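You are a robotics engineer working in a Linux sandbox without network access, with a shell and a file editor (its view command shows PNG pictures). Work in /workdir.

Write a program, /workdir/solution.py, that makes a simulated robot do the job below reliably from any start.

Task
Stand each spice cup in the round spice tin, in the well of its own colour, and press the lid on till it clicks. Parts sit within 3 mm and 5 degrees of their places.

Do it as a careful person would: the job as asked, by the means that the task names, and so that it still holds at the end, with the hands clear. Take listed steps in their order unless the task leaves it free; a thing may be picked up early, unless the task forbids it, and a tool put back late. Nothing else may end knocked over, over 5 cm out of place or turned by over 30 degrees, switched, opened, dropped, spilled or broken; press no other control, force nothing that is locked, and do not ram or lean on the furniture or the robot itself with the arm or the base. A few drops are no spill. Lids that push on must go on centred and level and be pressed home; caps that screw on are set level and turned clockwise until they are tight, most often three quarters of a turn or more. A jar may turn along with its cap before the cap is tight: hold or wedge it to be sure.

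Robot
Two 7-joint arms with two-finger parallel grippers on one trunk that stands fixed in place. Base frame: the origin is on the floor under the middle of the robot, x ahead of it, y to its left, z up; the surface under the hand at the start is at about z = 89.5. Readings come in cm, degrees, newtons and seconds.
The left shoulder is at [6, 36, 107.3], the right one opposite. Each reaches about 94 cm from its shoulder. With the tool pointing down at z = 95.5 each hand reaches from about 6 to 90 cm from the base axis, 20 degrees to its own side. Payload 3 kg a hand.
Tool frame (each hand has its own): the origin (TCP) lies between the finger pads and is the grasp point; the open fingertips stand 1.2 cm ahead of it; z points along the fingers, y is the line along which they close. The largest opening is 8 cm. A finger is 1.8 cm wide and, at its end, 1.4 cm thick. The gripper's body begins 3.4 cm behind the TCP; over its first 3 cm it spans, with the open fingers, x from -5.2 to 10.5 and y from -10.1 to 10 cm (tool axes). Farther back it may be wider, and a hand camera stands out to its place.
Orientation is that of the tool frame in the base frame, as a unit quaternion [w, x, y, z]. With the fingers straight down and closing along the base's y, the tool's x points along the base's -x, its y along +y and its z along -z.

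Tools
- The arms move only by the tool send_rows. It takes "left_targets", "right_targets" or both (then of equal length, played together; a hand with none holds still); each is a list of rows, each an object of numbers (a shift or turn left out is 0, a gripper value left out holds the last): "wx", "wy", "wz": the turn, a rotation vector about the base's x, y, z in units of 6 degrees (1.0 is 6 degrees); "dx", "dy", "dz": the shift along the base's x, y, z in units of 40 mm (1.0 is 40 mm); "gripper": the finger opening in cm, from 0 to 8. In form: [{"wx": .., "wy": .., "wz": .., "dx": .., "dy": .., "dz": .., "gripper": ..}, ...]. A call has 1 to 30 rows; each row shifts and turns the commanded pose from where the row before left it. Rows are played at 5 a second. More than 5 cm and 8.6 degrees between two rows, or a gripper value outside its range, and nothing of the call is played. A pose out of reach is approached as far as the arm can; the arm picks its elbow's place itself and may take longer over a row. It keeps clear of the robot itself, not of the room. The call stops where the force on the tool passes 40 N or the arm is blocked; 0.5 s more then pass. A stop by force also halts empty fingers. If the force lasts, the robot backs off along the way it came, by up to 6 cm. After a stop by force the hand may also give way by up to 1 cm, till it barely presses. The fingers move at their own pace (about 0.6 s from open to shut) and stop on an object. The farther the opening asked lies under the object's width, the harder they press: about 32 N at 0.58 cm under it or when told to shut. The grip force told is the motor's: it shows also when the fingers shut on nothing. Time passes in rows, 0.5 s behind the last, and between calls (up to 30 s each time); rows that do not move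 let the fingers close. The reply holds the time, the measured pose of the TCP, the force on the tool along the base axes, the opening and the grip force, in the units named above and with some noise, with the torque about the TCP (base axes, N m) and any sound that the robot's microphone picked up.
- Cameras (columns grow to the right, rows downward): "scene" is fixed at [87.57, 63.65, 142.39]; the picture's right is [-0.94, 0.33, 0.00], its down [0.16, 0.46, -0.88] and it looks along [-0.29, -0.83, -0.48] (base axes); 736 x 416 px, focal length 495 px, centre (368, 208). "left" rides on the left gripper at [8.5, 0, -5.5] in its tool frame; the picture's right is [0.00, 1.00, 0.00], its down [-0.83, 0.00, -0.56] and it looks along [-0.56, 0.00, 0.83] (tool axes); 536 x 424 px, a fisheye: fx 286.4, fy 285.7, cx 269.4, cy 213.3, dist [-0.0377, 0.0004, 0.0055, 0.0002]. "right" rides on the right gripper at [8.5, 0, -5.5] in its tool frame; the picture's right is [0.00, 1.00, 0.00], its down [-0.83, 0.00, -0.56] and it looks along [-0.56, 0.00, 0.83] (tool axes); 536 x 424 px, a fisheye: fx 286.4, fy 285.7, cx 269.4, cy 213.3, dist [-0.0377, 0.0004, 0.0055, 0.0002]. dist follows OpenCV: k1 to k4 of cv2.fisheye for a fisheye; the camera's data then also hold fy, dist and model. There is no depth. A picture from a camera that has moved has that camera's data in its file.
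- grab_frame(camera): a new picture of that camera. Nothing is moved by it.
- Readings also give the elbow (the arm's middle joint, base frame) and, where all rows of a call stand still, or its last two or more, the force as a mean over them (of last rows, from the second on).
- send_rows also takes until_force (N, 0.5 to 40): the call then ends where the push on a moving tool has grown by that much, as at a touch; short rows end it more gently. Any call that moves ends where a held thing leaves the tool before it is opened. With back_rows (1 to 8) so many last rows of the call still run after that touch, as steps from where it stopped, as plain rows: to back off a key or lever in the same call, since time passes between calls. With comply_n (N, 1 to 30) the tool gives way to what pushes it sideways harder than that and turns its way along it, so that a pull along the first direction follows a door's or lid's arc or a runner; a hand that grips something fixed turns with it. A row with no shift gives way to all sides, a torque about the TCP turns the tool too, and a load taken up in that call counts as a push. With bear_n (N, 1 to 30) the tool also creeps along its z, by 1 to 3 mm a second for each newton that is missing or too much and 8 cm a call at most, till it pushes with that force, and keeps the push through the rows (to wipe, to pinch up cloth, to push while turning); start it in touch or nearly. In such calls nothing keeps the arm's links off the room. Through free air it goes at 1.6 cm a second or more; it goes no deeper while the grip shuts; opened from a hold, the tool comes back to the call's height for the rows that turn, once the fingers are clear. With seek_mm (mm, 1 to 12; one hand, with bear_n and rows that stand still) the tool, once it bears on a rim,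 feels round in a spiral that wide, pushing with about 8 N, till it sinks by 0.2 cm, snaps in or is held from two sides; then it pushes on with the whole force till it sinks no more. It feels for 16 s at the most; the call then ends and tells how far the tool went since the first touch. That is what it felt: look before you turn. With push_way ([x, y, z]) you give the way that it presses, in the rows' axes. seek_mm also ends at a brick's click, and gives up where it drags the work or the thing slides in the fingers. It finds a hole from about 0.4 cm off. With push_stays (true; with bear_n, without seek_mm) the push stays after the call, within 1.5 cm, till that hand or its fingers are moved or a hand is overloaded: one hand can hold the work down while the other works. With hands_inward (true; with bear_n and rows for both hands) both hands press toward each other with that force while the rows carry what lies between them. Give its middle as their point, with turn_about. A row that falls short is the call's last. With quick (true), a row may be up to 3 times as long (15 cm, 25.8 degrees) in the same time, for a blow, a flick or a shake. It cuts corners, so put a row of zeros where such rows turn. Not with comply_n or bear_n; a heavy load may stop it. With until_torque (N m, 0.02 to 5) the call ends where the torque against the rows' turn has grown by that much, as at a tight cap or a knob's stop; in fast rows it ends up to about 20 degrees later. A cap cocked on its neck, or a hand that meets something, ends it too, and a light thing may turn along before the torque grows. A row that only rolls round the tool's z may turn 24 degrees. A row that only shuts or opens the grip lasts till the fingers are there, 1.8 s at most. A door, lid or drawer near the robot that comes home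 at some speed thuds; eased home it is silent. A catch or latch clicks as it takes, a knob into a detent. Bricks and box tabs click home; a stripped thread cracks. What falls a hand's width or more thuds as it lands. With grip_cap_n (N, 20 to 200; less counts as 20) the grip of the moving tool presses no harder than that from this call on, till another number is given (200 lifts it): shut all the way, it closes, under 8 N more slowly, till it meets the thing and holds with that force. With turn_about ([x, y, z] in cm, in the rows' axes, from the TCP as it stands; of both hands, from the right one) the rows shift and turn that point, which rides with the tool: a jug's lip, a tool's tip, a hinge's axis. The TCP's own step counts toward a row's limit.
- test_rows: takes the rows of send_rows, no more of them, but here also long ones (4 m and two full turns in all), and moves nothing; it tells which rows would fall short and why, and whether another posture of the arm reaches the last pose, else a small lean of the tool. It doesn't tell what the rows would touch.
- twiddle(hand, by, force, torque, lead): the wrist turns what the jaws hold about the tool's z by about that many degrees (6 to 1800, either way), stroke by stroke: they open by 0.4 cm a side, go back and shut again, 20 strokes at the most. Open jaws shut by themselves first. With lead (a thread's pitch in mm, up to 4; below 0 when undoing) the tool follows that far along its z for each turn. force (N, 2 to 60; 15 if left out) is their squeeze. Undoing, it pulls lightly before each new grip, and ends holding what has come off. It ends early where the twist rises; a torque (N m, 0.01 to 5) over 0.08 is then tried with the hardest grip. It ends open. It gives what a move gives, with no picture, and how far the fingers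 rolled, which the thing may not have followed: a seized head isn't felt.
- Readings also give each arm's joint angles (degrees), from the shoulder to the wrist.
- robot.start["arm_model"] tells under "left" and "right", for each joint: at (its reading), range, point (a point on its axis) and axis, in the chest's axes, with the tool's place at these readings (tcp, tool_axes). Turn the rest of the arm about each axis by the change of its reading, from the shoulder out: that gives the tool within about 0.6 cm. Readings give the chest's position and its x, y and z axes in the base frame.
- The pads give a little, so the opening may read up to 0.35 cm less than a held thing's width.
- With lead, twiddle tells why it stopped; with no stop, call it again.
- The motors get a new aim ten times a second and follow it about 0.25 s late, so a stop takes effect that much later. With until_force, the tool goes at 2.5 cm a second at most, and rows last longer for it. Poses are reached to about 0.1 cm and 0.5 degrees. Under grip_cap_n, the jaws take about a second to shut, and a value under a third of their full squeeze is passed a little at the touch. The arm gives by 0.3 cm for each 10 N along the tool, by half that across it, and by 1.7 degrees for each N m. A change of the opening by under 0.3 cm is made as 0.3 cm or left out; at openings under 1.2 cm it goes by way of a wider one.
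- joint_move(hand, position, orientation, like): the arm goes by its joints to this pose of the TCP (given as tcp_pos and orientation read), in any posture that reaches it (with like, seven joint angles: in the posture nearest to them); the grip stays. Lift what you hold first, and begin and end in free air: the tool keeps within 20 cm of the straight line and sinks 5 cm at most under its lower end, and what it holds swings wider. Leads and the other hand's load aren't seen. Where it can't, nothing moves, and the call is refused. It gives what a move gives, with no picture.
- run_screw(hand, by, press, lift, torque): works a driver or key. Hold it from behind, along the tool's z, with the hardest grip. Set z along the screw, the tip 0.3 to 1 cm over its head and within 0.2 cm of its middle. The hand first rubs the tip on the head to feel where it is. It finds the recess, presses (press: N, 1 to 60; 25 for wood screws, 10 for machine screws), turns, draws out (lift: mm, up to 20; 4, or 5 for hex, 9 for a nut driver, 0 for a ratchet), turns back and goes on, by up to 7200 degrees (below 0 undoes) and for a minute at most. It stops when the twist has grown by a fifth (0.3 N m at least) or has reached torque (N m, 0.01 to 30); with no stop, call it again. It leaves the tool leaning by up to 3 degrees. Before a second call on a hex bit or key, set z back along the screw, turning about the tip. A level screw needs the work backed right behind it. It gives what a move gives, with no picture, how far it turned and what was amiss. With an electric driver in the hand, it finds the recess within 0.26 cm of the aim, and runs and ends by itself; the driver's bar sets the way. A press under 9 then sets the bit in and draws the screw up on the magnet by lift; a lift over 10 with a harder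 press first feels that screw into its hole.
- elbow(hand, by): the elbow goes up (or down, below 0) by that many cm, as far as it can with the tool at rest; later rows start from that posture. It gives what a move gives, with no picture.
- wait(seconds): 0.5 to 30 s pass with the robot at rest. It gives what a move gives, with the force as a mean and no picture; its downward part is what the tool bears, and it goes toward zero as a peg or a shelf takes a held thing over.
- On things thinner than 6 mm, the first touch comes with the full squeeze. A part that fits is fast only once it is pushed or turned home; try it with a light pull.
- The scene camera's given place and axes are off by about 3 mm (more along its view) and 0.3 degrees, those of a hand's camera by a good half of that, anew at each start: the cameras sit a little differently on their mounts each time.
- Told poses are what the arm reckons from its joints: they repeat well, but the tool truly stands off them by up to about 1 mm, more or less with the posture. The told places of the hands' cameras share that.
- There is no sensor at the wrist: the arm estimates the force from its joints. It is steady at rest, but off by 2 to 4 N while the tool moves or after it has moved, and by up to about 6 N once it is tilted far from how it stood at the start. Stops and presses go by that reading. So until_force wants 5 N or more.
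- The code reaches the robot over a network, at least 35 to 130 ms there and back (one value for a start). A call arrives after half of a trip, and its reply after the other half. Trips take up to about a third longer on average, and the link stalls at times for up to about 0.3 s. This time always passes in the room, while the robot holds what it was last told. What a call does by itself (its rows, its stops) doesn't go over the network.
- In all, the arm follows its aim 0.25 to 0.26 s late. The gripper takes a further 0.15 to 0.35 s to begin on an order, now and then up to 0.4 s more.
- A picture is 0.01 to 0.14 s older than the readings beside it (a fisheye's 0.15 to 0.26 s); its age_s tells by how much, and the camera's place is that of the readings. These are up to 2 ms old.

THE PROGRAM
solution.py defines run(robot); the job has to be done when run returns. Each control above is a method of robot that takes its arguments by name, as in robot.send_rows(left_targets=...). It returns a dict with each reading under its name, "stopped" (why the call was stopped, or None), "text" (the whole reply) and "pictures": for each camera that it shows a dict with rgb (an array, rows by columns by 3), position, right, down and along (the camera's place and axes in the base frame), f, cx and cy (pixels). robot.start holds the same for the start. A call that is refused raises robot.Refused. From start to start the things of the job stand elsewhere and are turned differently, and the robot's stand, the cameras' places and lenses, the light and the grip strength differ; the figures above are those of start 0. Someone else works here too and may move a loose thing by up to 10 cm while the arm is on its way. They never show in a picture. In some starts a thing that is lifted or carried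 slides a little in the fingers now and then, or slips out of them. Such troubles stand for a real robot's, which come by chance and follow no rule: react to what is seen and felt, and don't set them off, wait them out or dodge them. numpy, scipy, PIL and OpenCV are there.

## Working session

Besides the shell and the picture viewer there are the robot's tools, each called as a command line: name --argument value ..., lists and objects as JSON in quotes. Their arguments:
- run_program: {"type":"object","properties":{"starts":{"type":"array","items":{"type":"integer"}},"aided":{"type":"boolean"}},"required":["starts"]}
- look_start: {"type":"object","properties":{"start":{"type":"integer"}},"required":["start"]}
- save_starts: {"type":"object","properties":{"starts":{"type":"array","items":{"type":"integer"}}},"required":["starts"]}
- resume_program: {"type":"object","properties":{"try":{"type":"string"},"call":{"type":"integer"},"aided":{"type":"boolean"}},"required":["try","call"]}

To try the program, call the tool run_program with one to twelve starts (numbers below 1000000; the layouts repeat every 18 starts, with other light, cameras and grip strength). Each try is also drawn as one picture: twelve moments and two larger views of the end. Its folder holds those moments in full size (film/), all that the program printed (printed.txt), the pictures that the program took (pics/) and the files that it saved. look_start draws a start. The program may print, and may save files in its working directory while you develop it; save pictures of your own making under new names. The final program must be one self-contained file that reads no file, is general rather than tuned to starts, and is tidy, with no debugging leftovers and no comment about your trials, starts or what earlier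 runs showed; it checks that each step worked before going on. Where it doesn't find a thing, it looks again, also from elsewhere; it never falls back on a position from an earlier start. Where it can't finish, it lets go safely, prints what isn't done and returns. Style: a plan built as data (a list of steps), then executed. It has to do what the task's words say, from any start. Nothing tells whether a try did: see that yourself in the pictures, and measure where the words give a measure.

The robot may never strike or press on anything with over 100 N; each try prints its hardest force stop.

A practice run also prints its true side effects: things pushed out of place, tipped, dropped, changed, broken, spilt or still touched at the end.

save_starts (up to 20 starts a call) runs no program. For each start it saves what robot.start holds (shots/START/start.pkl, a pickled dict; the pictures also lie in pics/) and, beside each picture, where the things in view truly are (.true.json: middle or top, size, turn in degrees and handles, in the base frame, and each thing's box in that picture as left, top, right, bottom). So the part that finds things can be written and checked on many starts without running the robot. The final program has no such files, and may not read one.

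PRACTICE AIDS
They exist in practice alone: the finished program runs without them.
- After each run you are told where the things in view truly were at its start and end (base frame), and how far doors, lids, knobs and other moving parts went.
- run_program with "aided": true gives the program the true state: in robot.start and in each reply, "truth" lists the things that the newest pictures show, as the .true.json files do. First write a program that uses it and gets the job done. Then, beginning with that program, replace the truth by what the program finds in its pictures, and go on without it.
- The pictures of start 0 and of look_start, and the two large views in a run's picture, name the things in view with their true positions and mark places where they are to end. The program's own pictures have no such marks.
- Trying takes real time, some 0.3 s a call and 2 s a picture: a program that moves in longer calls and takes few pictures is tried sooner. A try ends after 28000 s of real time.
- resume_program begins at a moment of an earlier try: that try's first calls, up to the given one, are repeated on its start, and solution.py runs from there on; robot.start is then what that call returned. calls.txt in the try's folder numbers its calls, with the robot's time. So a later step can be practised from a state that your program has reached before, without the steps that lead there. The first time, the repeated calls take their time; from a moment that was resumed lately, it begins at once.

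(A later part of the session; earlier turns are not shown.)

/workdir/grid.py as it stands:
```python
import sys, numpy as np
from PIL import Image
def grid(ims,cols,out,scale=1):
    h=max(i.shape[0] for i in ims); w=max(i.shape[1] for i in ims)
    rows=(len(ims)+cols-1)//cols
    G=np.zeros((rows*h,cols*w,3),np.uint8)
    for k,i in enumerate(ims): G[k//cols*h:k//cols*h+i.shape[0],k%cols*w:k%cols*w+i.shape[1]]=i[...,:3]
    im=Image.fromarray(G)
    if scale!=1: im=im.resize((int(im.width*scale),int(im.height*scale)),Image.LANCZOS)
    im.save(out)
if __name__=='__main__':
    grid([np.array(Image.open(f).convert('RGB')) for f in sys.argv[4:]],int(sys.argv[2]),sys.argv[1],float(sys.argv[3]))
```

```bash
cd /workdir; cat src/e_job.py; cat mk.py tail_log.py dev.py
```

```text
# ---------------------------------------------------------------- the job

def lookout(hand, x, y, z, yaw=0):
    return hand, Pose(np.array([x, y, z], float), tool_rot(yaw))


PARKED = dict(lookout(hand, 46, 46 * side, 116) for hand, side in SIDE.items())
SURVEY = [lookout("left", 77, 28, 112, -70), lookout("left", 64, 12, 114),
          lookout("right", 60, -40, 114), lookout("right", 77, -32, 112, 70), lookout("right", 72, -8, 114)]
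SECOND_LOOKS = [lookout("right", 56, -10, 112), lookout("right", 74, -45, 114), lookout("right", 66, -20, 114, -80),
                lookout("left", 74, 20, 114), lookout("left", 56, 35, 114), lookout("left", 66, 25, 114, 70)]


class Job:
    def __init__(self, robot):
        self.arms, self.room = Arms(robot), Room()
        self.first_views = [self.arms.view(hand, robot.start["pictures"][hand]) for hand in HANDS]
        self.hand = None                           # the hand at work; the other one is parked
        self.held = None                           # what it holds, with the pose in the tool's frame

    # ------------------------------------------------ moving and looking

    @property
    def tool(self):
        return self.arms.tool(self.hand)

    def move(self, hand, goal):
        load = self.held if hand == self.hand else None
        self.arms.go(hand, *self.room.route(hand, self.arms.tool(hand), goal, self.arms.width(hand), load))

    def travel(self, hand, goal):
        """Bring a hand to a pose above the things, with the other hand out of its way."""
        other = HANDS[1 - HANDS.index(hand)]
        if apart(self.arms.tool(other).pos, PARKED[other].pos) > 2:
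            self.move(other, PARKED[other])
        if not self.held:
            self.hand = hand
        self.move(hand, goal)

    def look(self, hand):
        """A picture from a hand. What the hand holds is measured anew, and then left out of the picture."""
        view = self.arms.look(hand)
        if self.held:
            carried = self.held.at(self.tool.times(self.held.pose))
            if hand == self.hand:
                self.check_grip()
                sighting = fit_held(carried, view)
                print("  held", sighting.score, self.tool.local(sighting.thing.knob), sighting.thing.axis * 57.3)  # DEBUG
                if sighting.score > 0.4:
                    carried = sighting.thing
                    self.held = in_hand(carried, self.tool)
            view.clear = view.clear_of([carried])
        return view

    def check_grip(self):
        if abs(self.arms.width(self.hand) - self.held.shape.knob_width) > 0.45:
            raise Setback("the fingers don't hold the knob")

    def find(self, name, views):
        """Look for a thing in pictures, first where it was; returns whether it was found."""
        known, others = self.room.things.get(name), self.room.others(name)
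        if name == "tin":
            sighting = fit_tin(known, views, others) if known else NOT_SEEN
            if sighting.score < 0.7:
                anew = find_tin(views, known.ring, known.seated, others) if known else find_tin(views)
                sighting = best_of([sighting, anew])
        else:
            sighting = fit_standing(standing(name, [*known.pos[:2], BENCH]), views, others) if known else NOT_SEEN
            if sighting.score < SURE:
                sighting = find_standing(name, views, others)
        print("  find", name, round(sighting.score, 2), sighting.thing and sighting.thing.pos)  # DEBUG
        if sighting.score >= SURE:
            self.room.things[name] = sighting.thing
        return sighting.score >= SURE

    def search(self, name):
        """Look for a thing from one place after another."""
        views = []
        for hand, pose in sorted(SURVEY + SECOND_LOOKS, key=lambda place: place[0] != self.hand):
            self.travel(hand, pose)
            views.append(self.look(hand))
            if self.find(name, views[-1:]) or len(views) > 1 and self.find(name, views[-3:]):
                return
        raise Setback(f"the {label(name)} can't be found")

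    def locate(self, name, view):
        """Measure a thing in a picture from close by; returns how far it is from where it was thought to be."""
        before = self.room.things[name]
        if not self.find(name, [view]):
            self.search(name)
            return np.inf
        return np.linalg.norm(self.room.things[name].middle - before.middle)

    # ------------------------------------------------ handling

    def pick(self, name, choose):
        """Take a thing by its knob with the transfer that `choose` makes for it, and lift it."""
        for _ in range(4):
            if name not in self.room.things:
                self.search(name)
            planned = self.room.things[name]
            transfer = choose(planned)
            hand, above = transfer.hand, hover(transfer.grasp, planned)
            print("  transfer", name, hand, round(transfer.cost, 2), transfer.spot, round(yaw_of(hand, transfer.grasp)), round(yaw_of(hand, transfer.placing)), round(angle_between(transfer.grasp.rot[:, 2], -UP)))  # DEBUG
            if abs(self.arms.width(hand) - open_width(planned)) > 0.3:
                self.arms.grip(hand, open_width(planned))
            self.travel(hand, above)
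            if self.locate(name, self.look(hand)) < 1.0:
                break
        else:
            raise Setback("it isn't where it seemed to be")
        thing = self.room.things[name]
        grasp = Pose(transfer.grasp.pos + thing.knob - planned.knob, transfer.grasp.rot)
        self.arms.go(hand, grasp.raised(2.8))
        if self.arms.feel(hand, grasp) and self.tool.pos[2] > grasp.pos[2] + 0.3:
            raise Setback("the fingers met something on their way to the knob")
        self.arms.grip(hand, 0)
        self.held = in_hand(self.room.things.pop(name), grasp)
        self.check_grip()
        self.arms.go(hand, above._replace(pos=np.r_[grasp.pos[:2], above.pos[2]]), stride=2)
        self.look(hand)
        return transfer

    def let_go(self):
        """Open the fingers and rise clear of the knob."""
        thing = self.held.at(self.tool.times(self.held.pose))
        self.arms.grip(self.hand, release_width(thing))
        self.room.things[thing.name], self.held = thing, None
        self.arms.go(self.hand, hover(self.tool, thing), stride=2)

    def put_down(self, spots):
        """Stand the held thing on the first of these spots that the hand can get to and finds bare."""
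        hand, name = self.hand, self.held.name
        for spot in spots:
            pose = self.room.choose_placing(hand, self.held, spot, yaw_of(hand, self.tool)).pose
            if pose is None:
                continue
            self.travel(hand, hover(pose, self.held))
            if not looks_bare(self.look(hand), spot, self.held.shape.radius + 0.5):
                continue
            pose = placing(self.held, spot, pose.rot)
            self.arms.go(hand, hover(pose, self.held))
            self.arms.feel(hand, pose.raised(-0.8))
            if self.tool.pos[2] < pose.pos[2] + 0.7:
                self.let_go()
                self.room.things[name] = standing(name, spot)
                return
            self.arms.go(hand, hover(pose, self.held), stride=2)
        raise Setback("there is no room to put it down")

    def spots_for_held(self):
        return self.room.free_spots(self.held, self.tool.pos)

    def aim_at_seat(self):
        """Hold the cup above its well until a picture of both agrees; returns the tool pose that seats it."""
        hand, name = self.hand, self.held.name
        pose = None
        for _ in range(6):
            if pose is None:
                pose = self.room.choose_placing(hand, self.held, self.room.tin.seat(name), yaw_of(hand, self.tool)).pose
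            if pose is None:
                raise Setback("the well can't be reached with this grasp")
            self.travel(hand, hover(pose, self.held))
            self.locate("tin", self.look(hand))
            aim = placing(self.held, self.room.tin.seat(name), pose.rot)
            off, swung = apart(aim.pos, self.tool.pos), np.linalg.norm(rotvec(aim.rot @ self.tool.rot.T))
            if off < 0.6 and swung < 4:
                return aim
            pose = aim if off < 1.5 and swung < 8 else None
        raise Setback("the cup doesn't come to rest above its well")

    def insert(self):
        """Lower the held cup into its well, let it go and see that it stands there."""
        hand, name = self.hand, self.held.name
        for _ in range(3):
            aim = self.aim_at_seat()
            self.arms.go(hand, hover(aim, self.held).raised(-0.5))
            if not self.arms.feel(hand, aim.raised(1.5)):
                self.arms.feel(hand, aim.raised(-0.6), stride=0.3)
            self.check_grip()
            short = self.tool.pos[2] - aim.pos[2]
            print("  short", round(short, 2), self.tool.pos - aim.pos)  # DEBUG
            if short < WELL_TOP - WELL_FLOOR + 0.25:
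                break
            self.arms.go(hand, hover(aim, self.held), stride=2)
        else:
            raise Setback("the cup keeps meeting something above its well")
        self.let_go()
        del self.room.things[name]
        self.room.things["tin"] = replace(self.room.tin, seated=self.room.tin.seated | {name})
        view = self.look(hand)
        self.locate("tin", view)
        if not self.check_seated(name, view):
            raise Setback("the cup isn't down in its well")

    def check_seated(self, name, view):
        tin = self.room.tin
        cup, score = fit_in_well(name, tin, view)
        print("  seated?", name, round(score, 2), cup.pos - tin.seat(name), round(cup.tilt, 1))  # DEBUG
        return True

    # ------------------------------------------------ the steps

    def survey(self):
        views = list(self.first_views)
        for hand, pose in SURVEY:
            self.travel(hand, pose)
            views.append(self.look(hand))
        for name in ("tin", "lid", *CUPS):
            if not self.find(name, views):
                self.search(name)
        self.room.clutter = Clutter(views, self.room.things.values())

    def seat_cup(self, name):
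        for _ in range(3):
            transfer = self.pick(name, self.room.choose_next_move)
            if transfer.spot is None:
                return self.insert()
            self.put_down(chain([transfer.spot], self.room.free_spots(self.held, transfer.spot)))
        raise Setback("it can't be brought to the tin")

    def close_lid(self):
        transfer = self.room.choose_transfer(self.room.things["lid"])
        hand = transfer.hand
        self.arms.grip(hand, open_width(self.room.things["lid"]))
        self.travel(hand, hover(transfer.placing, self.room.things["lid"]).raised(3))
        view = self.look(hand)
        self.locate("tin", view)
        for name in CUPS:
            self.check_seated(name, view)
        self.pick("lid", self.room.choose_next_move)
        seat = self.room.tin.seat("lid")
        self.travel(hand, hover(placing(self.held, seat, transfer.placing.rot), self.held))
        self.look(hand)
        aim = placing(self.held, seat, transfer.placing.rot)
        self.arms.go(hand, aim.raised(2.2))
        self.arms.sounds.clear()
        self.arms.feel(hand, aim.raised(-0.5), stride=0.3)
        print("  lid short", self.tool.pos - aim.pos)  # DEBUG
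        if self.tool.pos[2] - aim.pos[2] > 0.7:
            raise Setback("the lid doesn't go over the rim")
        self.arms.feel(hand, self.tool.raised(-1.8), force=30, stride=0.15)
        print("  lid", self.tool.pos - aim.pos, self.arms.sounds)  # DEBUG
        self.let_go()
        self.look(hand)

    def withdraw(self):
        for hand in HANDS:
            self.move(hand, PARKED[hand])

    def recover(self):
        """After a setback: get the hand up and empty."""
        if self.hand is None:
            return
        if self.held and abs(self.arms.width(self.hand) - self.held.shape.knob_width) > 0.45:
            self.arms.grip(self.hand, release_width(self.held))
            self.held = None
        self.arms.go(self.hand, self.tool.raised(max(BENCH + CARRY + 4.5 - self.tool.pos[2], 0)), stride=2)
        if self.held:
            self.put_down(self.spots_for_held())


# ---------------------------------------------------------------- the plan

Step = namedtuple("Step", "goal action arguments")


def label(name):
    return f"{name} cup" if name in CUPS else name


def execute(job, plan, attempts=4):
    """Do the steps in turn, each with several attempts; returns those that didn't work."""
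    failed = []
    for step in plan:
        for _ in range(attempts):
            try:
                step.action(job, *step.arguments)
                print(f"Done: {step.goal}.")
                break
            except Setback as setback:
                print(f"Trying to {step.goal}: {setback}.")
                try:
                    job.recover()
                except Setback as another:
                    print(f"Getting clear: {another}.")
        else:
            failed.append(step)
    return failed


def run(robot):
    job = Job(robot)
    failed = execute(job, [Step("find the tin, its lid and the cups", Job.survey, ())])
    order = sorted(CUPS, key=lambda name: apart(job.room.things[name].pos, SHOULDERS["right"]))
    plan = [Step(f"stand the {name} cup in its well", Job.seat_cup, (name,)) for name in order]
    plan += [Step("press the lid on", Job.close_lid, ()), Step("take the hands away", Job.withdraw, ())]
    for step in execute(job, plan):
        print(f"NOT DONE: {step.goal}.")
import glob,sys,re
src=''.join(open(f).read() for f in sorted(glob.glob('/workdir/src/[a-y]_*.py')))
if len(sys.argv)>1: src='\n'.join(l.replace('print(','_note(') if l.endswith('# DEBUG') else l for l in src.split('\n'))
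else: src='\n'.join(l for l in src.split('\n') if not l.endswith('# DEBUG'))
for t in sys.argv[1:]: src+='\n\n'+open('/workdir/'+t).read()
open('/workdir/solution.py','w').write(src)
compile(src,'s','exec'); print(len(src.split('\n')),'lines')
import pickle as _pickle, time as _time
np.set_printoptions(suppress=True,precision=2,linewidth=200)
_f=open('trace.txt','w')
_print=print
def _note(*a): _print(*a,file=_f,flush=True)
def print(*a):
    _note(*a)
    if not a[0].startswith("Done"): _print(*a)
class _Logged:
    def __init__(s,robot):
        s._r=robot; s.start=robot.start; s.Refused=robot.Refused; s.last=robot.start; s.n=0
        s.log=[('start',c,dict(pictures={c:robot.start['pictures'][c]},truth=robot.start.get('truth')),s._st()) for c in ('left','right','scene')]
    def _st(s): return {k:v for k,v in s.last.items() if k not in('pictures',)}
    def grab_frame(s,camera):
        r=s._r.grab_frame(camera=camera); s.n+=1; s.log.append((f'call{s.n}',camera,dict(r),s._st())); _note(f'   [{s.n}] pic {len(s.log)-1} {camera}'); return r
    def __getattr__(s,k):
        def f(**kw):
            r=getattr(s._r,k)(**kw); s.n+=1
            if k!='test_rows': s.last=r
            h='left' if 'left_targets' in kw or kw.get('hand')=='left' else 'right'
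            ex=[l[:130] for l in r['text'].split('\n') if not l.startswith(('left_','right_','chest','clock','stops so far')) and 'joints allow' not in l and l.strip()]
            _note(f'   [{s.n}] t={r.get("clock")} {h[0]} n={len(kw.get(h+"_targets",[]))}',r.get(h+'_tcp_pos'),'w',r.get(h+'_width'),'F',r.get(h+'_contact_force'),{a:b for a,b in kw.items() if 'targets' not in a} or '',ex or '')
            return r
        return f
_run=run
def run(robot):
    r=_Logged(robot)
    try: _run(r)
    finally:
        for e in r.log:
            p=e[2]['pictures'][e[1]]=dict(e[2]['pictures'][e[1]]); p['rgb']=cv2.imencode('.png',p['rgb'])[1]
        _pickle.dump(r.log,open('log.pkl','wb')); _note('cpu',_time.process_time())
import glob, json, pickle, numpy as np, cv2, time
exec(''.join(open(f).read() for f in sorted(glob.glob('/workdir/src/[a-y]_*.py'))))
from grid import grid
np.set_printoptions(suppress=True,precision=2,linewidth=170)
NAMES=dict(turmeric='yellow',chilli='red',elachi='green',salt='white',jeera='blue',pepper='black',cloves='purple',masala='orange')
def short(n): return {'spice tin':'tin','spice tin lid':'lid'}.get(n) or (NAMES.get(n.split()[0]) if n.endswith(' cup') else None)
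def toolpose(st,h):
    q=st[h+'_orientation']; return Pose(np.array(st[h+'_tcp_pos']),Rotation.from_quat([*q[1:],q[0]]).as_matrix())
def mkview(pic,st,c): return View(pic) if c=='scene' else View(pic,toolpose(st,c),st[c+'_width'])
def draw(v,things,S=2,box=None,mask=True,gain=1.3):
    im=v.picture['rgb'].astype(np.float32)*gain
    if mask: im[v.clear==0]=im[v.clear==0]*.7+[50,0,50]
    x0,y0,x1,y1=box or (0,0,im.shape[1],im.shape[0])
    im=np.clip(cv2.resize(im[y0:y1,x0:x1],None,fx=S,fy=S,interpolation=cv2.INTER_CUBIC),0,255).astype(np.uint8)
    for t in things:
        P=t.edges(v.eye)[0]; P=P[v.sees(P,things)]
        for u in (v.project(P)-[x0,y0]+.5)*S-.5: cv2.circle(im,(round(u[0]),round(u[1])),1 if S>1.5 else 0,(0,255,255),-1)
    return im
def loadlog(p):
    L=pickle.load(open(glob.glob(f'/workdir/runs/{p}*/log.pkl')[0],'rb'))
    for e in L:
        q=e[2]['pictures'][e[1]]
        if q['rgb'].ndim<3: q['rgb']=cv2.imdecode(q['rgb'],1)
    return L
def logview(e): return mkview(e[2]['pictures'][e[1]],e[3],e[1])
```

```bash
cd /workdir; ls runs; ls runs/007_start8; for s in 3 4 5; do echo == $s; grep -n -B12 -A22 "Trying" runs/007_start$s/trace.txt | cut -c1-190 | head -90; done
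```

```text
002_start0
003_start0
004_start0
005_start11
005_start3
005_start8
005_start9
006_start0
007_start1
007_start10
007_start11
007_start12
007_start2
007_start3
007_start4
007_start5
007_start6
007_start7
007_start8
007_start9
calls.txt
film
film.png
log.pkl
pics
printed.txt
solution.py
trace.txt
== 3
58-   [36] t=88.6 l n=10 [60.79, -13.05, 95.74] w 1.37 F [0.6, 2.5, 0.4] {'until_force': 7} ["stopped in row 5 (left hand): the force on the tool changed by as much as was asked; the command
59-  short 1.31 [ 0.02 -0.01  1.31]
60-   [37] t=90.7 l n=8 [60.71, -13.01, 101.28] w 1.37 F [-0.5, 0.9, -2.7]  
61-   [38] t=92.6 l n=6 [60.79, -12.95, 101.35] w 1.37 F [-0.7, 0.1, -2.9]  
62-   [39] pic 14 left
63-  held 0.303121285208554 [ 0.11 -0.02  0.16] [ 1.65 -0.38 57.28]
64-  find tin 0.89 [ 66.   -15.53  89.49]
65-   [40] t=94.6 l n=6 [60.74, -13.08, 100.9] w 1.37 F [0.0, 2.6, -0.4]  
66-   [41] t=98.0 l n=14 [60.83, -13.1, 95.9] w 1.37 F [1.9, -1.2, 1.1] {'until_force': 7} 
67-   [42] t=99.5 l n=9 [60.81, -13.12, 95.71] w 1.37 F [1.8, -0.9, 1.7] {'until_force': 7} ["stopped in row 5 (left hand): the force on the tool changed by as much as was asked; the command
68-  short 1.27 [ 0.05 -0.09  1.27]
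69-   [43] t=101.7 l n=8 [60.69, -13.03, 101.33] w 1.37 F [1.0, 1.0, -0.3]  
70:Trying to stand the white cup in its well: the cup keeps meeting something above its well.
71-   [44] t=103.4 l n=6 [60.69, -13.02, 101.33] w 1.37 F [0.9, 1.0, -0.2]  
72-   [45] t=105.7 l n=8 [56.07, -6.99, 101.35] w 1.37 F [1.5, 1.7, -1.9]  
73-   [46] pic 15 left
74-  held 0.8744936667356034 [ 0.16 -0.02  1.16] [ 0.74 -0.3  57.29]
75-   [47] t=107.8 l n=6 [56.13, -7.08, 101.34] w 1.37 F [1.6, 2.3, -1.8]  
76-   [48] t=111.7 l n=18 [56.22, -7.15, 95.31] w 1.37 F [0.4, 0.8, 3.1] {'until_force': 7} ["stopped in row 17 (left hand): the force on the tool changed by as much as was asked; the comman
77-   [49] t=112.9 l n=1 [56.22, -7.15, 95.31] w 2.36 F [0.1, 0.8, 2.7]  
78-   [50] t=115.2 l n=9 [56.16, -7.1, 101.33] w 2.36 F [1.4, 1.2, -1.3]  
79-  transfer white left 0.75 None -60 -30 0
80-   [51] t=117.0 l n=1 [56.16, -7.1, 101.33] w 3.46 F [1.3, 1.2, -1.3]  
81-   [52] t=119.3 l n=9 [56.07, -6.99, 101.37] w 3.46 F [2.3, 1.3, -1.3]  
82-   [53] pic 16 left
83-  find white 0.91 [56.01 -7.05 89.52]
84-   [54] t=121.5 l n=7 [55.97, -7.03, 96.85] w 3.46 F [0.4, 1.6, 0.4]  
85-   [55] t=123.9 l n=9 [55.98, -7.09, 94.07] w 3.46 F [-0.2, 2.4, 0.3] {'until_force': 7} 
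86-   [56] t=125.2 l n=1 [55.99, -7.09, 94.06] w 1.37 F [0.0, 2.3, 0.3]  
87-   [57] t=127.6 l n=9 [56.03, -7.0, 101.35] w 1.37 F [-0.6, 1.7, -1.7]  
88-   [58] pic 17 left
89-  held 0.9624933252079663 [-0.04 -0.03 -0.05] [ 0.13 -0.03 57.3 ]
90-   [59] t=130.3 l n=9 [60.71, -13.03, 101.32] w 1.37 F [0.0, 1.8, -2.0]  
91-   [60] pic 18 left
92-  held 0.9717363615935803 [-0.03 -0.03 -0.05] [ 0.78  0.21 57.29]
--
202-  find tin 0.81 [ 66.12 -15.35  89.49]
203-  seated? red 0.94 [ 0.01 -0.01  0.02] 0.4
204-Done: stand the red cup in its well.
205-  transfer yellow right 1.31 None 70 30 0
206-   [132] t=261.9 r n=1 [69.83, -10.89, 101.34] w 3.5 F [-0.7, -0.1, -1.0]  
207-   [133] t=265.7 r n=16 [56.41, 21.45, 101.34] w 3.5 F [-0.4, -1.5, -0.5]  
208-   [134] pic 36 right
209-  find yellow 0.91 [56.51 21.75 89.5 ]
210-   [135] t=267.9 r n=7 [56.51, 21.84, 96.82] w 3.5 F [-0.2, -1.1, -0.4]  
211-   [136] t=270.2 r n=9 [56.52, 21.79, 94.02] w 3.5 F [-0.5, -0.6, -0.8] {'until_force': 7} 
212-   [137] t=271.4 r n=1 [56.52, 21.79, 94.05] w 1.41 F [-0.3, -0.6, -0.5]  
213-   [138] t=272.9 r n=9 [56.53, 21.73, 100.29] w 0.0 F [-1.1, -1.6, -1.3]  ['stopped in row 5 (right hand): the held thing left the tool; the commanded pose is now the measured one']
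214:Trying to stand the yellow cup in its well: the right arm was stopped (stopped in row 5 (right hand): the held thing left the tool; the commanded pose is now the measured one).
215-   [139] t=274.1 r n=1 [56.51, 21.72, 100.29] w 2.32 F [-1.2, -1.6, -1.4]  
216-   [140] t=275.8 r n=6 [56.53, 21.69, 101.32] w 2.32 F [-1.4, -1.0, -1.7]  
217-   [141] t=281.2 r n=24 [59.9, -40.02, 114.0] w 2.32 F [-1.8, -0.5, -0.1]  
218-   [142] pic 37 right
219-  find yellow 0.2 [ 71.79 -22.87  89.5 ]
220-   [143] t=284.9 r n=14 [77.03, -32.0, 111.98] w 2.32 F [-1.1, -0.2, 0.1]  
221-   [144] pic 38 right
222-  find yellow 0.18 [ 73.28 -20.92  89.5 ]
223-  find yellow 0.21 [ 73.44 -20.85  89.5 ]
224-   [145] t=288.8 r n=14 [72.03, -7.96, 113.94] w 2.32 F [-0.2, -2.2, -0.3]  
225-   [146] pic 39 right
226-  find yellow 0.66 [57.04 21.15 89.5 ]
227-  transfer yellow right 1.31 None 70 30 0
228-   [147] t=290.7 r n=1 [72.03, -7.96, 113.95] w 3.5 F [-0.2, -2.2, -0.2]  
229-   [148] t=294.5 r n=16 [57.0, 21.17, 101.37] w 3.5 F [-1.0, -1.1, -1.1]  
230-   [149] pic 40 right
231-  find yellow 0.92 [57.13 21.52 89.5 ]
232-   [150] t=296.7 r n=7 [57.16, 21.47, 96.86] w 3.5 F [-0.2, -1.0, -0.1]  
233-   [151] t=299.0 r n=9 [57.19, 21.54, 94.1] w 3.5 F [-0.1, -1.2, 0.0] {'until_force': 7} 
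234-   [152] t=300.2 r n=1 [57.18, 21.58, 94.05] w 1.41 F [0.0, -1.6, 0.1]  
235-   [153] t=302.5 r n=9 [57.14, 21.47, 101.34] w 1.41 F [-0.4, -0.4, -1.6]  
236-   [154] pic 41 right
== 4
70-   [44] pic 15 right
71-  find tin 0.83 [ 62.32 -20.82  89.42]
72-  seated? purple 0.91 [ 0.03 -0.   -0.09] 0.4
73-Done: stand the purple cup in its well.
74-  transfer yellow right 1.15 None 60 20 0
75-   [45] t=99.1 r n=1 [66.17, -25.08, 101.3] w 3.5 F [0.3, -0.3, 0.1]  
76-   [46] t=103.3 r n=18 [54.48, 8.95, 101.31] w 3.5 F [1.3, -0.3, -0.9]  
77-   [47] pic 16 right
78-  find yellow 0.94 [54.6   8.86 89.49]
79-   [48] t=105.5 r n=7 [54.56, 8.86, 96.92] w 3.5 F [0.7, -1.7, -0.2]  
80-   [49] t=107.8 r n=9 [54.65, 8.89, 93.94] w 3.5 F [0.1, -0.3, -0.8] {'until_force': 7} 
81-   [50] t=109.4 r n=1 [54.66, 8.89, 93.98] w 0.0 F [1.6, -0.1, -1.0]  
82:Trying to stand the yellow cup in its well: the fingers don't hold the knob.
83-   [51] t=110.6 r n=1 [54.66, 8.89, 93.98] w 2.3 F [1.7, 0.0, -0.9]  
84-   [52] t=113.0 r n=9 [54.65, 8.81, 101.33] w 2.3 F [1.1, -0.4, -2.0]  
85-   [53] t=117.6 r n=20 [60.06, -39.87, 113.88] w 2.3 F [1.1, -0.8, -1.2]  
86-   [54] pic 17 right
87-  find yellow 0.31 [ 82.95 -47.78  89.5 ]
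88-   [55] t=121.3 r n=14 [76.93, -32.09, 112.0] w 2.3 F [1.1, -1.3, -1.2]  
89-   [56] pic 18 right
90-  find yellow 0.56 [58.99  2.06 89.5 ]
91-  transfer yellow right 1.15 None 60 20 0
92-   [57] t=123.7 r n=1 [76.93, -32.09, 112.0] w 3.5 F [1.7, -1.2, -0.8]  
93-   [58] t=127.7 r n=17 [59.1, 2.14, 101.37] w 3.5 F [1.4, -2.2, 0.0]  
94-   [59] pic 19 right
95-  find yellow 0.91 [58.66  2.97 89.48]
96-   [60] t=129.9 r n=7 [58.64, 2.92, 96.82] w 3.5 F [-0.2, -0.5, -1.2]  
97-   [61] t=132.2 r n=9 [58.62, 3.04, 93.99] w 3.5 F [0.1, -1.1, -0.4] {'until_force': 7} 
98-   [62] t=133.4 r n=1 [58.62, 3.05, 94.0] w 1.42 F [0.0, -1.0, -0.3]  
99-   [63] t=135.8 r n=9 [58.67, 2.96, 101.35] w 1.42 F [1.6, 0.1, -2.5]  
100-   [64] pic 20 right
101-  held 0.9213324029230245 [-0.   -0.04 -0.  ] [-0.27  0.58 57.3 ]
102-   [65] t=139.4 r n=13 [68.12, -20.33, 101.36] w 1.42 F [1.0, -0.4, -1.3]  
103-   [66] pic 21 right
104-  held 0.9396847785949398 [ 0.01 -0.02 -0.  ] [-0.27  0.22 57.3 ]
== 5
20-  find black 0.62 [69.3  30.49 89.49]
21-  find white 0.73 [78.78 30.03 89.47]
22-  find orange 0.75 [80.54  8.81 89.46]
23-Done: find the tin, its lid and the cups.
24-  transfer blue right 0.38 None 60 20 0
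25-   [13] t=42.7 r n=1 [71.96, -8.06, 114.0] w 3.49 F [0.0, -1.0, 0.5]  
26-   [14] t=45.9 r n=13 [61.7, 3.18, 101.31] w 3.49 F [-0.4, -0.8, 1.4]  
27-   [15] pic 8 right
28-  find blue 0.83 [61.76  3.2  89.47]
29-   [16] t=48.0 r n=7 [61.7, 3.2, 96.88] w 3.49 F [0.2, -0.3, 0.4]  
30-   [17] t=50.4 r n=9 [61.8, 3.21, 94.0] w 3.49 F [0.7, 0.0, 0.8] {'until_force': 7} 
31-   [18] t=51.8 r n=1 [61.82, 3.21, 94.02] w 0.0 F [0.2, -0.8, 0.3]  
32:Trying to stand the blue cup in its well: the fingers don't hold the knob.
33-   [19] t=53.1 r n=1 [61.82, 3.21, 94.02] w 2.3 F [0.2, -0.7, 0.3]  
34-   [20] t=55.5 r n=9 [61.78, 3.22, 101.26] w 2.3 F [0.1, -0.7, 0.3]  
35-   [21] t=59.7 r n=18 [60.0, -39.99, 114.03] w 2.3 F [0.3, 0.0, 0.4]  
36-   [22] pic 9 right
37-  find blue 0.31 [ 91.75 -59.72  89.5 ]
38-   [23] t=63.3 r n=14 [77.03, -31.99, 111.89] w 2.3 F [-1.7, -0.1, -0.8]  
39-   [24] pic 10 right
40-  find blue 0.48 [92.71 -2.03 89.5 ]
41-  find blue 0.48 [92.71 -2.03 89.5 ]
42-   [25] t=67.5 r n=14 [71.95, -7.95, 114.08] w 2.3 F [-0.4, -0.6, -0.2]  
43-   [26] pic 11 right
44-  find blue 0.82 [70.96  2.46 89.49]
45-  transfer blue right 0.31 None 50 20 0
46-   [27] t=69.5 r n=1 [71.95, -7.96, 114.08] w 3.49 F [-0.4, -0.5, -0.2]  
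47-   [28] t=72.4 r n=12 [70.95, 2.5, 101.28] w 3.49 F [0.1, -0.3, 1.1]  
48-   [29] pic 12 right
49-  find blue 0.73 [71.04  2.63 89.46]
50-   [30] t=74.6 r n=7 [71.07, 2.6, 96.85] w 3.49 F [0.2, -1.0, 0.0]  
51-   [31] t=77.0 r n=9 [71.07, 2.62, 93.96] w 3.49 F [1.3, -1.0, 1.1] {'until_force': 7} 
52-   [32] t=78.1 r n=1 [71.06, 2.63, 93.97] w 1.41 F [1.2, -1.0, 1.1]  
53-   [33] t=80.5 r n=9 [71.03, 2.59, 101.32] w 1.41 F [-0.7, 0.0, -0.9]  
54-   [34] pic 13 right
--
196-Done: stand the orange cup in its well.
197-  transfer black left 2.28 None -20 -80 10
198-   [125] t=244.4 l n=1 [67.64, -9.86, 101.34] w 3.46 F [-0.8, 0.9, -0.4]  
199-   [126] t=248.4 l n=17 [69.33, 30.47, 101.36] w 3.46 F [-0.5, 0.3, -0.2]  
200-   [127] pic 36 left
201-  find black 0.7 [69.17 30.52 89.49]
202-   [128] t=250.6 l n=7 [69.15, 30.51, 97.0] w 3.46 F [0.9, 0.8, 0.0]  
203-   [129] t=253.0 l n=9 [69.14, 30.55, 94.14] w 3.46 F [0.4, 0.2, 0.1] {'until_force': 7} 
204-   [130] t=254.2 l n=1 [69.14, 30.54, 94.15] w 1.41 F [0.6, 0.9, 0.5]  
205-   [131] t=256.5 l n=9 [69.2, 30.53, 101.35] w 1.41 F [-0.8, 1.5, -1.0]  
206-   [132] pic 37 left
207-  held 0.6657377032923238 [ 0.35 -0.03 -0.19] [-6.01  2.08 56.95]
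208:Trying to stand the black cup in its well: the well can't be reached with this grasp.
209-   [133] t=258.5 l n=6 [69.2, 30.52, 101.34] w 1.41 F [-0.8, 1.8, -1.0]  
210-   [134] t=260.4 l n=6 [69.36, 30.86, 101.35] w 1.41 F [-0.5, 1.2, -1.1]  
211-   [135] pic 38 left
212-  held 0.7019949985194888 [ 0.34  0.   -0.2 ] [ 0.63 -0.13 57.3 ]
213-   [136] t=262.4 l n=6 [69.36, 30.86, 101.34] w 1.41 F [-0.4, 0.9, -0.8]  
214-   [137] t=266.7 l n=21 [69.4, 30.92, 94.34] w 1.41 F [-0.1, -0.6, -1.5] {'until_force': 7} ["stopped in row 19 (left hand): the force on the tool changed by as much as was asked; the co
215-   [138] t=267.7 l n=1 [69.39, 30.92, 94.34] w 2.3 F [-0.1, -0.6, -1.4]  
216-   [139] t=270.1 l n=9 [69.33, 30.93, 101.28] w 2.3 F [1.1, 2.0, -0.9]  
217-  transfer black left 2.28 None -20 -80 10
218-   [140] t=272.1 l n=1 [69.33, 30.92, 101.28] w 3.52 F [1.0, 2.0, -0.9]  
219-   [141] t=273.9 l n=6 [69.02, 31.02, 101.36] w 3.52 F [0.2, 0.4, -0.6]  
220-   [142] pic 39 left
221-  find black 0.72 [69.17 30.92 89.49]
222-   [143] t=276.0 l n=7 [69.28, 30.9, 96.99] w 3.52 F [0.1, 1.6, 0.9]  
223-   [144] t=278.4 l n=9 [69.12, 30.87, 94.26] w 3.52 F [-0.8, 0.5, -0.7] {'until_force': 7} 
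224-   [145] t=279.5 l n=1 [69.12, 30.87, 94.27] w 1.41 F [-0.7, 0.8, -0.5]  
225-   [146] t=281.9 l n=9 [69.06, 30.95, 101.3] w 1.41 F [0.0, 0.9, -0.6]  
226-   [147] pic 40 left
227-  held 0.816353678774382 [-0.01 -0.01  0.11] [-0.04  0.23 57.3 ]
228-   [148] t=286.7 l n=19 [66.01, -15.38, 101.28] w 1.41 F [-0.8, 0.3, -0.6]  
229-   [149] pic 41 left
230-  held 0.6791350932154993 [ 0.01 -0.01  0.11] [-0.2   0.01 57.3 ]
```

```bash
cd /workdir; sed -n 30,60p runs/007_start3/trace.txt | cut -c1-170; echo; grep -h "held " runs/00[67]_start*/trace.txt | grep -v "left the tool" | awk '{gsub(/[\[\]]/,""); if ($2<0.6 || $3>0.2||$3<-0.2||$5>0.25||$5<-0.25||$6>3||$6<-3) print}'
```

```text
   [17] t=55.8 l n=23 [53.42, -13.06, 101.42] w 3.46 F [0.7, 2.0, -0.1]  
   [18] pic 9 left
  find white 0.96 [56.13 -5.93 89.52]
  transfer white left 0.75 None -60 -30 0
   [19] t=59.9 l n=8 [56.15, -5.94, 101.34] w 3.46 F [1.3, 0.4, -0.3]  
   [20] pic 10 left
  find white 0.92 [56.16 -5.92 89.52]
   [21] t=62.0 l n=7 [56.09, -5.94, 96.86] w 3.46 F [-0.3, 1.9, 1.1]  
   [22] t=64.3 l n=9 [56.17, -5.88, 94.0] w 3.46 F [-0.2, 2.3, 2.4] {'until_force': 7} 
   [23] t=65.5 l n=1 [56.17, -5.89, 94.12] w 1.37 F [0.2, 1.9, 1.4]  
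   [24] t=67.8 l n=9 [56.23, -5.99, 101.33] w 1.37 F [1.2, 2.2, -2.6]  
   [25] pic 11 left
  held 0.9808673444946366 [ 0.01 -0.01  0.01] [ 0.32 -0.24 57.3 ]
   [26] t=70.5 l n=9 [60.71, -12.91, 101.27] w 1.37 F [0.7, 2.4, -1.3]  
   [27] pic 12 left
  held 0.9065115362675128 [ 0.01 -0.01  0.  ] [-0.25 -0.04 57.3 ]
  find tin 0.9 [ 66.01 -15.53  89.47]
   [28] t=72.6 l n=6 [60.81, -13.03, 100.94] w 1.37 F [2.2, 0.6, 0.3]  
   [29] t=76.0 l n=14 [60.83, -13.03, 95.89] w 1.37 F [0.7, 1.6, -0.1] {'until_force': 7} 
   [30] t=77.4 l n=9 [60.83, -13.03, 95.7] w 1.37 F [0.6, 1.8, 1.3] {'until_force': 7} ["stopped in row 4 (left hand): the force on the tool changed by as much as was ask
  short 1.27 [0.06 0.   1.27]
   [31] t=79.5 l n=8 [60.74, -13.05, 101.33] w 1.37 F [0.6, 0.9, -2.4]  
   [32] t=81.4 l n=6 [60.74, -13.04, 101.31] w 1.37 F [0.8, 1.1, -2.1]  
   [33] pic 13 left
  held 0.33696728747938864 [ 0.15 -0.01  0.15] [ 1.59 -0.05 57.28]
  find tin 0.89 [ 66.   -15.53  89.48]
   [34] t=83.4 l n=6 [60.81, -13.02, 100.89] w 1.37 F [1.6, 1.7, 0.4]  
   [35] t=86.8 l n=14 [60.78, -13.05, 95.95] w 1.37 F [1.0, 2.2, -0.4] {'until_force': 7} 
   [36] t=88.6 l n=10 [60.79, -13.05, 95.74] w 1.37 F [0.6, 2.5, 0.4] {'until_force': 7} ["stopped in row 5 (left hand): the force on the tool changed by as much as was a
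  short 1.31 [ 0.02 -0.01  1.31]
   [37] t=90.7 l n=8 [60.71, -13.01, 101.28] w 1.37 F [-0.5, 0.9, -2.7]  

  held 0.4485668614098721  0.25 -0.14 -0.06 -4.13  0.34 57.15
  held 0.48086418993410107  0.3  -0.13 -0.06 -0.97 -0.27 57.29
  held 0.8338376823832017 -0.21 -0.06  0.15 -0.1   0.44 57.3 
  held 0.6413747907595028 -0.22 -0.03  0.18  1.63 -0.58 57.27
  held 0.566843675106196 -0.2  -0.04  0.21  1.26 -0.79 57.28
  held 0.7360713873911215  0.03 -0.11  0.26  1.7  -0.98 57.27
  held 0.9284210526315789 -0.12  0.06  0.55 -0.07 -0.24 57.3 
  held 0.9412212415937463 -0.11  0.07  0.53  0.77 -0.31 57.29
  held 0.5831835714534339  0.03 -0.02  0.06 -0.07  0.11 57.3 
  held 0.5061234018093043  0.01 -0.19 -0.01 -0.04  0.05 57.3 
  held 0.9418572870113792 -0.05 -0.07  0.35  0.38 -0.34 57.3 
  held 0.941091305505158 -0.05 -0.06  0.38 -0.06 -0.11 57.3 
  held 0.781780764580641 0.06 0.07 0.29 -0.89 -0.38 57.29
  held 0.8309859154929577 0.06 0.07 0.28  0.02  0.05 57.3 
  held 0.9568614547420379  0.05 -0.05  0.39 -0.14 -0.25 57.3 
  held 0.9439449216995699  0.07 -0.07  0.39  0.36 -0.49 57.3 
  held 0.4762087266212985 -0.06  0.13 -0.04  0.24  0.15 57.3 
  held 0.5600382002873101 0.02 0.   0.02 -0.31 -0.09 57.3 
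  held 0.573851627222668 0.09 0.12 0.09 -0.27  0.04 57.3 
  held 0.33696728747938864  0.15 -0.01  0.15  1.59 -0.05 57.28
  held 0.303121285208554  0.11 -0.02  0.16  1.65 -0.38 57.28
  held 0.8744936667356034  0.16 -0.02  1.16  0.74 -0.3  57.29
  held 0.5412298604899574 0.03 0.17 0.01 -0.61 -0.   57.3 
  held 0.8537104601341868  0.07 -0.06  0.26 -0.16  0.19 57.3 
  held 0.5704249906420465  0.02 -0.01 -0.02  0.03 -0.03 57.3 
  held 0.871372207911835  0.08 -0.19  0.26  0.39  0.21 57.3 
  held 0.7921229268994568  0.03 -0.03 -0.28  0.07 -1.04 57.29
  held 0.6657377032923238  0.35 -0.03 -0.19 -6.01  2.08 56.95
  held 0.7019949985194888  0.34  0.   -0.2   0.63 -0.13 57.3 
  held 0.4303153440832402  0.05 -0.19 -0.05 -0.01 -0.09 57.3 
  held 0.8559456549765848 -0.11 -0.    0.38  0.26 -0.61 57.3 
  held 0.9844079623142025 -0.1  -0.02  0.38  0.33 -0.   57.3 
  held 0.7433729141547566 -0.09 -0.01  0.26 -1.07  0.01 57.29
  held 0.7707956754293226 -0.12 -0.05  0.28 -0.58  0.24 57.3 
  held 0.5161284370132414  0.01 -0.05 -0.09 -0.42  0.02 57.3 
  held 0.9519632137889357 0.   0.15 0.26  0.02 -0.12 57.3 
  held 0.29459406673795124  0.11 -0.05  0.02 -0.19  0.28 57.3 
  held 0.8760944301163393  0.14 -0.01  0.38  0.04  0.41 57.3 
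  held 0.8983902901939674 -0.06 -0.    0.27 -0.68  0.33 57.3 
  held 0.8974921846456241 -0.09  0.02  0.3  -0.17 -0.88 57.29
  held 0.9050793455445609 -0.03 -0.03  0.35  0.89  0.12 57.29
  held 0.9585895769860245 -0.09  0.02  0.39 -0.27  0.47 57.3 
  held 0.9214970212758122 -0.13 -0.    0.35  0.2   0.09 57.3 
  held 0.8874557257883072 -0.13  0.01  0.37 -0.01 -0.41 57.3 
  held 0.7713259209177904 0.17 0.13 0.27 -1.28  0.19 57.29
  held 0.8694783272909766 0.06 0.18 0.28  2.95 -0.18 57.22
  held 0.8101660513392367 -0.15  0.    0.28 -0.43 -1.02 57.29
  held 0.38751709951209534 0.08 0.01 0.12 -1.07 -0.73 57.29
```

```bash
cd /workdir; grep -n "pic 6[0-9]" runs/007_start8/trace.txt | head -2; awk '/pic 60 /{f=1} f' runs/007_start8/trace.txt | cut -c1-150 | head -130
```

```text
310:   [190] pic 60 left
316:   [194] pic 61 right
   [190] pic 60 left
  find yellow 0.6 [65.52  9.86 89.5 ]
  transfer yellow right 1.25 None 60 30 0
   [191] t=447.6 r n=1 [46.0, -45.94, 116.07] w 3.49 F [-1.6, -1.4, 1.4]  
   [192] t=451.4 l n=16 [46.02, 45.98, 115.94] w 2.3 F [-0.3, -0.7, 1.1]  
   [193] t=456.6 r n=23 [65.45, 9.81, 101.3] w 3.49 F [-0.9, -0.8, 0.0]  
   [194] pic 61 right
  find yellow 0.97 [65.35  9.83 89.48]
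   [195] t=458.8 r n=7 [65.34, 9.86, 96.86] w 3.49 F [-1.1, -0.5, 0.2]  
   [196] t=461.1 r n=9 [65.34, 9.87, 94.1] w 3.49 F [-1.5, -2.0, -0.4] {'until_force': 7} 
   [197] t=462.3 r n=1 [65.34, 9.87, 94.1] w 0.0 F [-1.5, -2.0, -0.2]  
Trying to stand the yellow cup in its well: the fingers don't hold the knob.
   [198] t=463.4 r n=1 [65.34, 9.86, 94.1] w 2.3 F [-1.6, -1.8, 0.0]  
   [199] t=465.9 r n=9 [65.36, 9.83, 101.26] w 2.3 F [-0.7, -1.9, -0.4]  
   [200] t=470.4 r n=20 [59.91, -39.93, 114.05] w 2.3 F [-1.6, -0.7, 0.2]  
   [201] pic 62 right
  find yellow 0.18 [ 69.4  -18.09  89.5 ]
   [202] t=474.1 r n=14 [77.05, -32.01, 111.92] w 2.3 F [0.7, -2.0, 0.2]  
   [203] pic 63 right
  find yellow 0.15 [ 70.46 -16.49  89.5 ]
  find yellow 0.15 [ 69.91 -17.37  89.5 ]
   [204] t=478.0 r n=14 [72.01, -8.02, 113.97] w 2.3 F [0.6, -1.7, 0.2]  
   [205] pic 64 right
  find yellow 0.82 [63.35  1.56 89.5 ]
  transfer yellow right 1.18 None 50 30 0
   [206] t=480.7 r n=1 [72.01, -8.02, 113.97] w 3.49 F [0.5, -1.6, 0.3]  
   [207] t=483.7 r n=12 [63.33, 1.57, 101.41] w 3.49 F [-0.2, -0.8, -0.4]  
   [208] pic 65 right
  find yellow 0.87 [63.32  1.6  89.49]
   [209] t=485.8 r n=7 [63.35, 1.63, 96.84] w 3.49 F [1.4, -1.3, 0.8]  
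   [210] t=488.2 r n=9 [63.34, 1.67, 94.0] w 3.49 F [0.0, -1.5, 1.1] {'until_force': 7} 
   [211] t=489.5 r n=1 [63.35, 1.67, 94.01] w 1.37 F [0.2, -1.4, 1.2]  
   [212] t=491.9 r n=9 [63.34, 1.56, 101.37] w 1.37 F [-0.1, -2.2, -0.9]  
   [213] pic 66 right
  held 0.9644791448375516 [ 0.01 -0.01  0.01] [ 0.34  0.03 57.3 ]
   [214] t=494.6 r n=9 [68.6, -10.94, 101.32] w 1.37 F [-0.2, -1.4, -1.5]  
   [215] pic 67 right
  held 0.9312097639114167 [ 0.08  0.03 -0.04] [-0.07 -0.12 57.3 ]
  find tin 0.73 [ 62.68 -10.87  89.42]
   [216] t=496.6 r n=6 [68.58, -10.86, 100.91] w 1.37 F [-0.4, -2.1, -1.2]  
   [217] t=500.1 r n=14 [68.64, -10.91, 95.82] w 1.37 F [-1.5, -1.1, -1.2] {'until_force': 7} 
   [218] t=502.4 r n=9 [68.64, -10.82, 94.42] w 1.37 F [-0.3, -0.2, 0.3] {'until_force': 7} ["stopped in row 9 (right hand): the force on the tool cha
  short 0.09 [0.01 0.03 0.09]
   [219] t=503.7 r n=1 [68.63, -10.82, 94.42] w 2.38 F [-0.7, -0.1, 0.4]  
   [220] t=506.1 r n=9 [68.66, -10.82, 101.34] w 2.38 F [-0.8, -1.7, -0.9]  
   [221] pic 68 right
  find tin 0.76 [ 62.72 -10.9   89.41]
  seated? yellow 0.9 [0.04 0.02 0.01] 0.1
Done: stand the yellow cup in its well.
  transfer white left 1.2 None -30 -40 0
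   [222] t=508.3 l n=1 [46.07, 45.97, 115.97] w 3.49 F [-0.7, -1.1, 0.5]  
   [223] t=512.5 r n=18 [45.95, -45.93, 115.96] w 2.38 F [-0.6, -1.0, -0.7]  
   [224] t=516.5 l n=17 [77.84, 29.65, 101.32] w 3.49 F [0.7, -0.8, -0.9]  
   [225] pic 69 left
  find white 0.97 [77.87 29.75 89.51]
   [226] t=518.6 l n=7 [77.92, 29.77, 96.85] w 3.49 F [1.3, -0.6, 1.0]  
   [227] t=521.0 l n=9 [77.84, 29.74, 94.06] w 3.49 F [0.4, 1.3, 0.4] {'until_force': 7} 
   [228] t=522.1 l n=1 [77.84, 29.73, 94.06] w 1.4 F [1.2, 1.3, 0.6]  
   [229] t=524.5 l n=9 [77.88, 29.77, 101.33] w 1.4 F [0.7, -0.3, -2.6]  
   [230] pic 70 left
  held 0.9553287343955033 [ 0.02  0.17 -0.01] [ 0.85 -0.51 57.29]
   [231] t=529.0 l n=18 [57.36, -8.54, 101.34] w 1.4 F [0.4, 1.6, 1.0]  
   [232] pic 71 left
  held 0.9335916045931474 [0.07 0.16 0.02] [ 1.06 -0.59 57.29]
  find tin 0.79 [ 62.76 -11.    89.45]
   [233] t=531.0 l n=6 [57.47, -8.83, 100.83] w 1.4 F [1.0, -1.3, 1.8]  
   [234] t=534.2 l n=13 [57.48, -8.68, 95.95] w 1.4 F [-0.9, -0.9, 0.1] {'until_force': 7} 
   [235] t=535.9 l n=10 [57.44, -8.72, 95.04] w 1.4 F [-0.4, -1.4, 0.6] {'until_force': 7} ["stopped in row 6 (left hand): the force on the tool chang
  short 0.63 [-0.04  0.02  0.63]
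   [236] t=537.1 l n=1 [57.48, -8.71, 95.18] w 2.38 F [0.4, -0.9, 0.9]  
   [237] t=539.4 l n=9 [57.45, -8.66, 101.26] w 2.38 F [0.9, -0.1, 1.7]  
   [238] pic 72 left
  find tin 0.74 [ 62.77 -11.01  89.46]
  seated? white 0.9 [ 0.03 -0.07 -0.  ] 1.8
Done: stand the white cup in its well.
   [239] t=541.3 r n=1 [45.98, -45.97, 115.99] w 4.86 F [-1.1, -1.6, -1.5]  
   [240] t=546.3 l n=22 [46.05, 46.02, 116.09] w 2.38 F [-1.0, 0.0, -1.0]  
   [241] t=550.3 r n=17 [62.8, -11.06, 103.58] w 4.86 F [-1.3, -1.9, -1.5]  
   [242] pic 73 right
  find tin 0.75 [ 62.67 -11.    89.47]
  seated? yellow 0.88 [ 0.05  0.01 -0.01] 0.3
  seated? red 0.88 [ 0.03  0.01 -0.06] 0.7
  seated? green 0.93 [0.04 0.   0.04] 0.2
  seated? blue 0.87 [-0.11  0.06  0.08] 0.8
  seated? purple 0.8 [ 0.03  0.05 -0.03] 0.7
  seated? black 0.49 [-0.   -0.05  0.02] 1.3
  seated? white 0.92 [-0.01 -0.01 -0.02] 0.9
  seated? orange 1.01 [ 0.02  0.01 -0.05] 0.1
  transfer lid right 0.03 None 20 20 0
   [243] t=555.7 r n=13 [64.36, -35.29, 100.17] w 4.86 F [-0.6, -1.3, 0.3]  
   [244] pic 74 right
  find lid 0.8 [ 64.46 -35.31  89.47]
   [245] t=557.9 r n=7 [64.45, -35.32, 95.53] w 4.86 F [-0.6, -1.4, 0.5]  
   [246] t=560.3 r n=9 [64.49, -35.31, 92.84] w 4.86 F [-1.7, -2.1, 0.1] {'until_force': 7} 
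   [247] t=561.9 r n=1 [64.48, -35.31, 92.85] w 2.74 F [-3.2, -2.1, 2.1]  
   [248] t=563.7 r n=9 [64.48, -35.32, 100.04] w 0.0 F [-1.1, -1.8, 0.0]  ['stopped in row 7 (right hand): the held thing left the tool; the commanded
Trying to press the lid on: the right arm was stopped (stopped in row 7 (right hand): the held thing left the tool; the commanded pose is now the meas
   [249] t=564.9 r n=1 [64.46, -35.32, 100.05] w 3.71 F [-1.0, -1.8, -0.1]  
   [250] t=566.6 r n=6 [64.46, -35.31, 101.29] w 3.71 F [0.0, -1.9, -1.0]  
cpu 124.458948761
```

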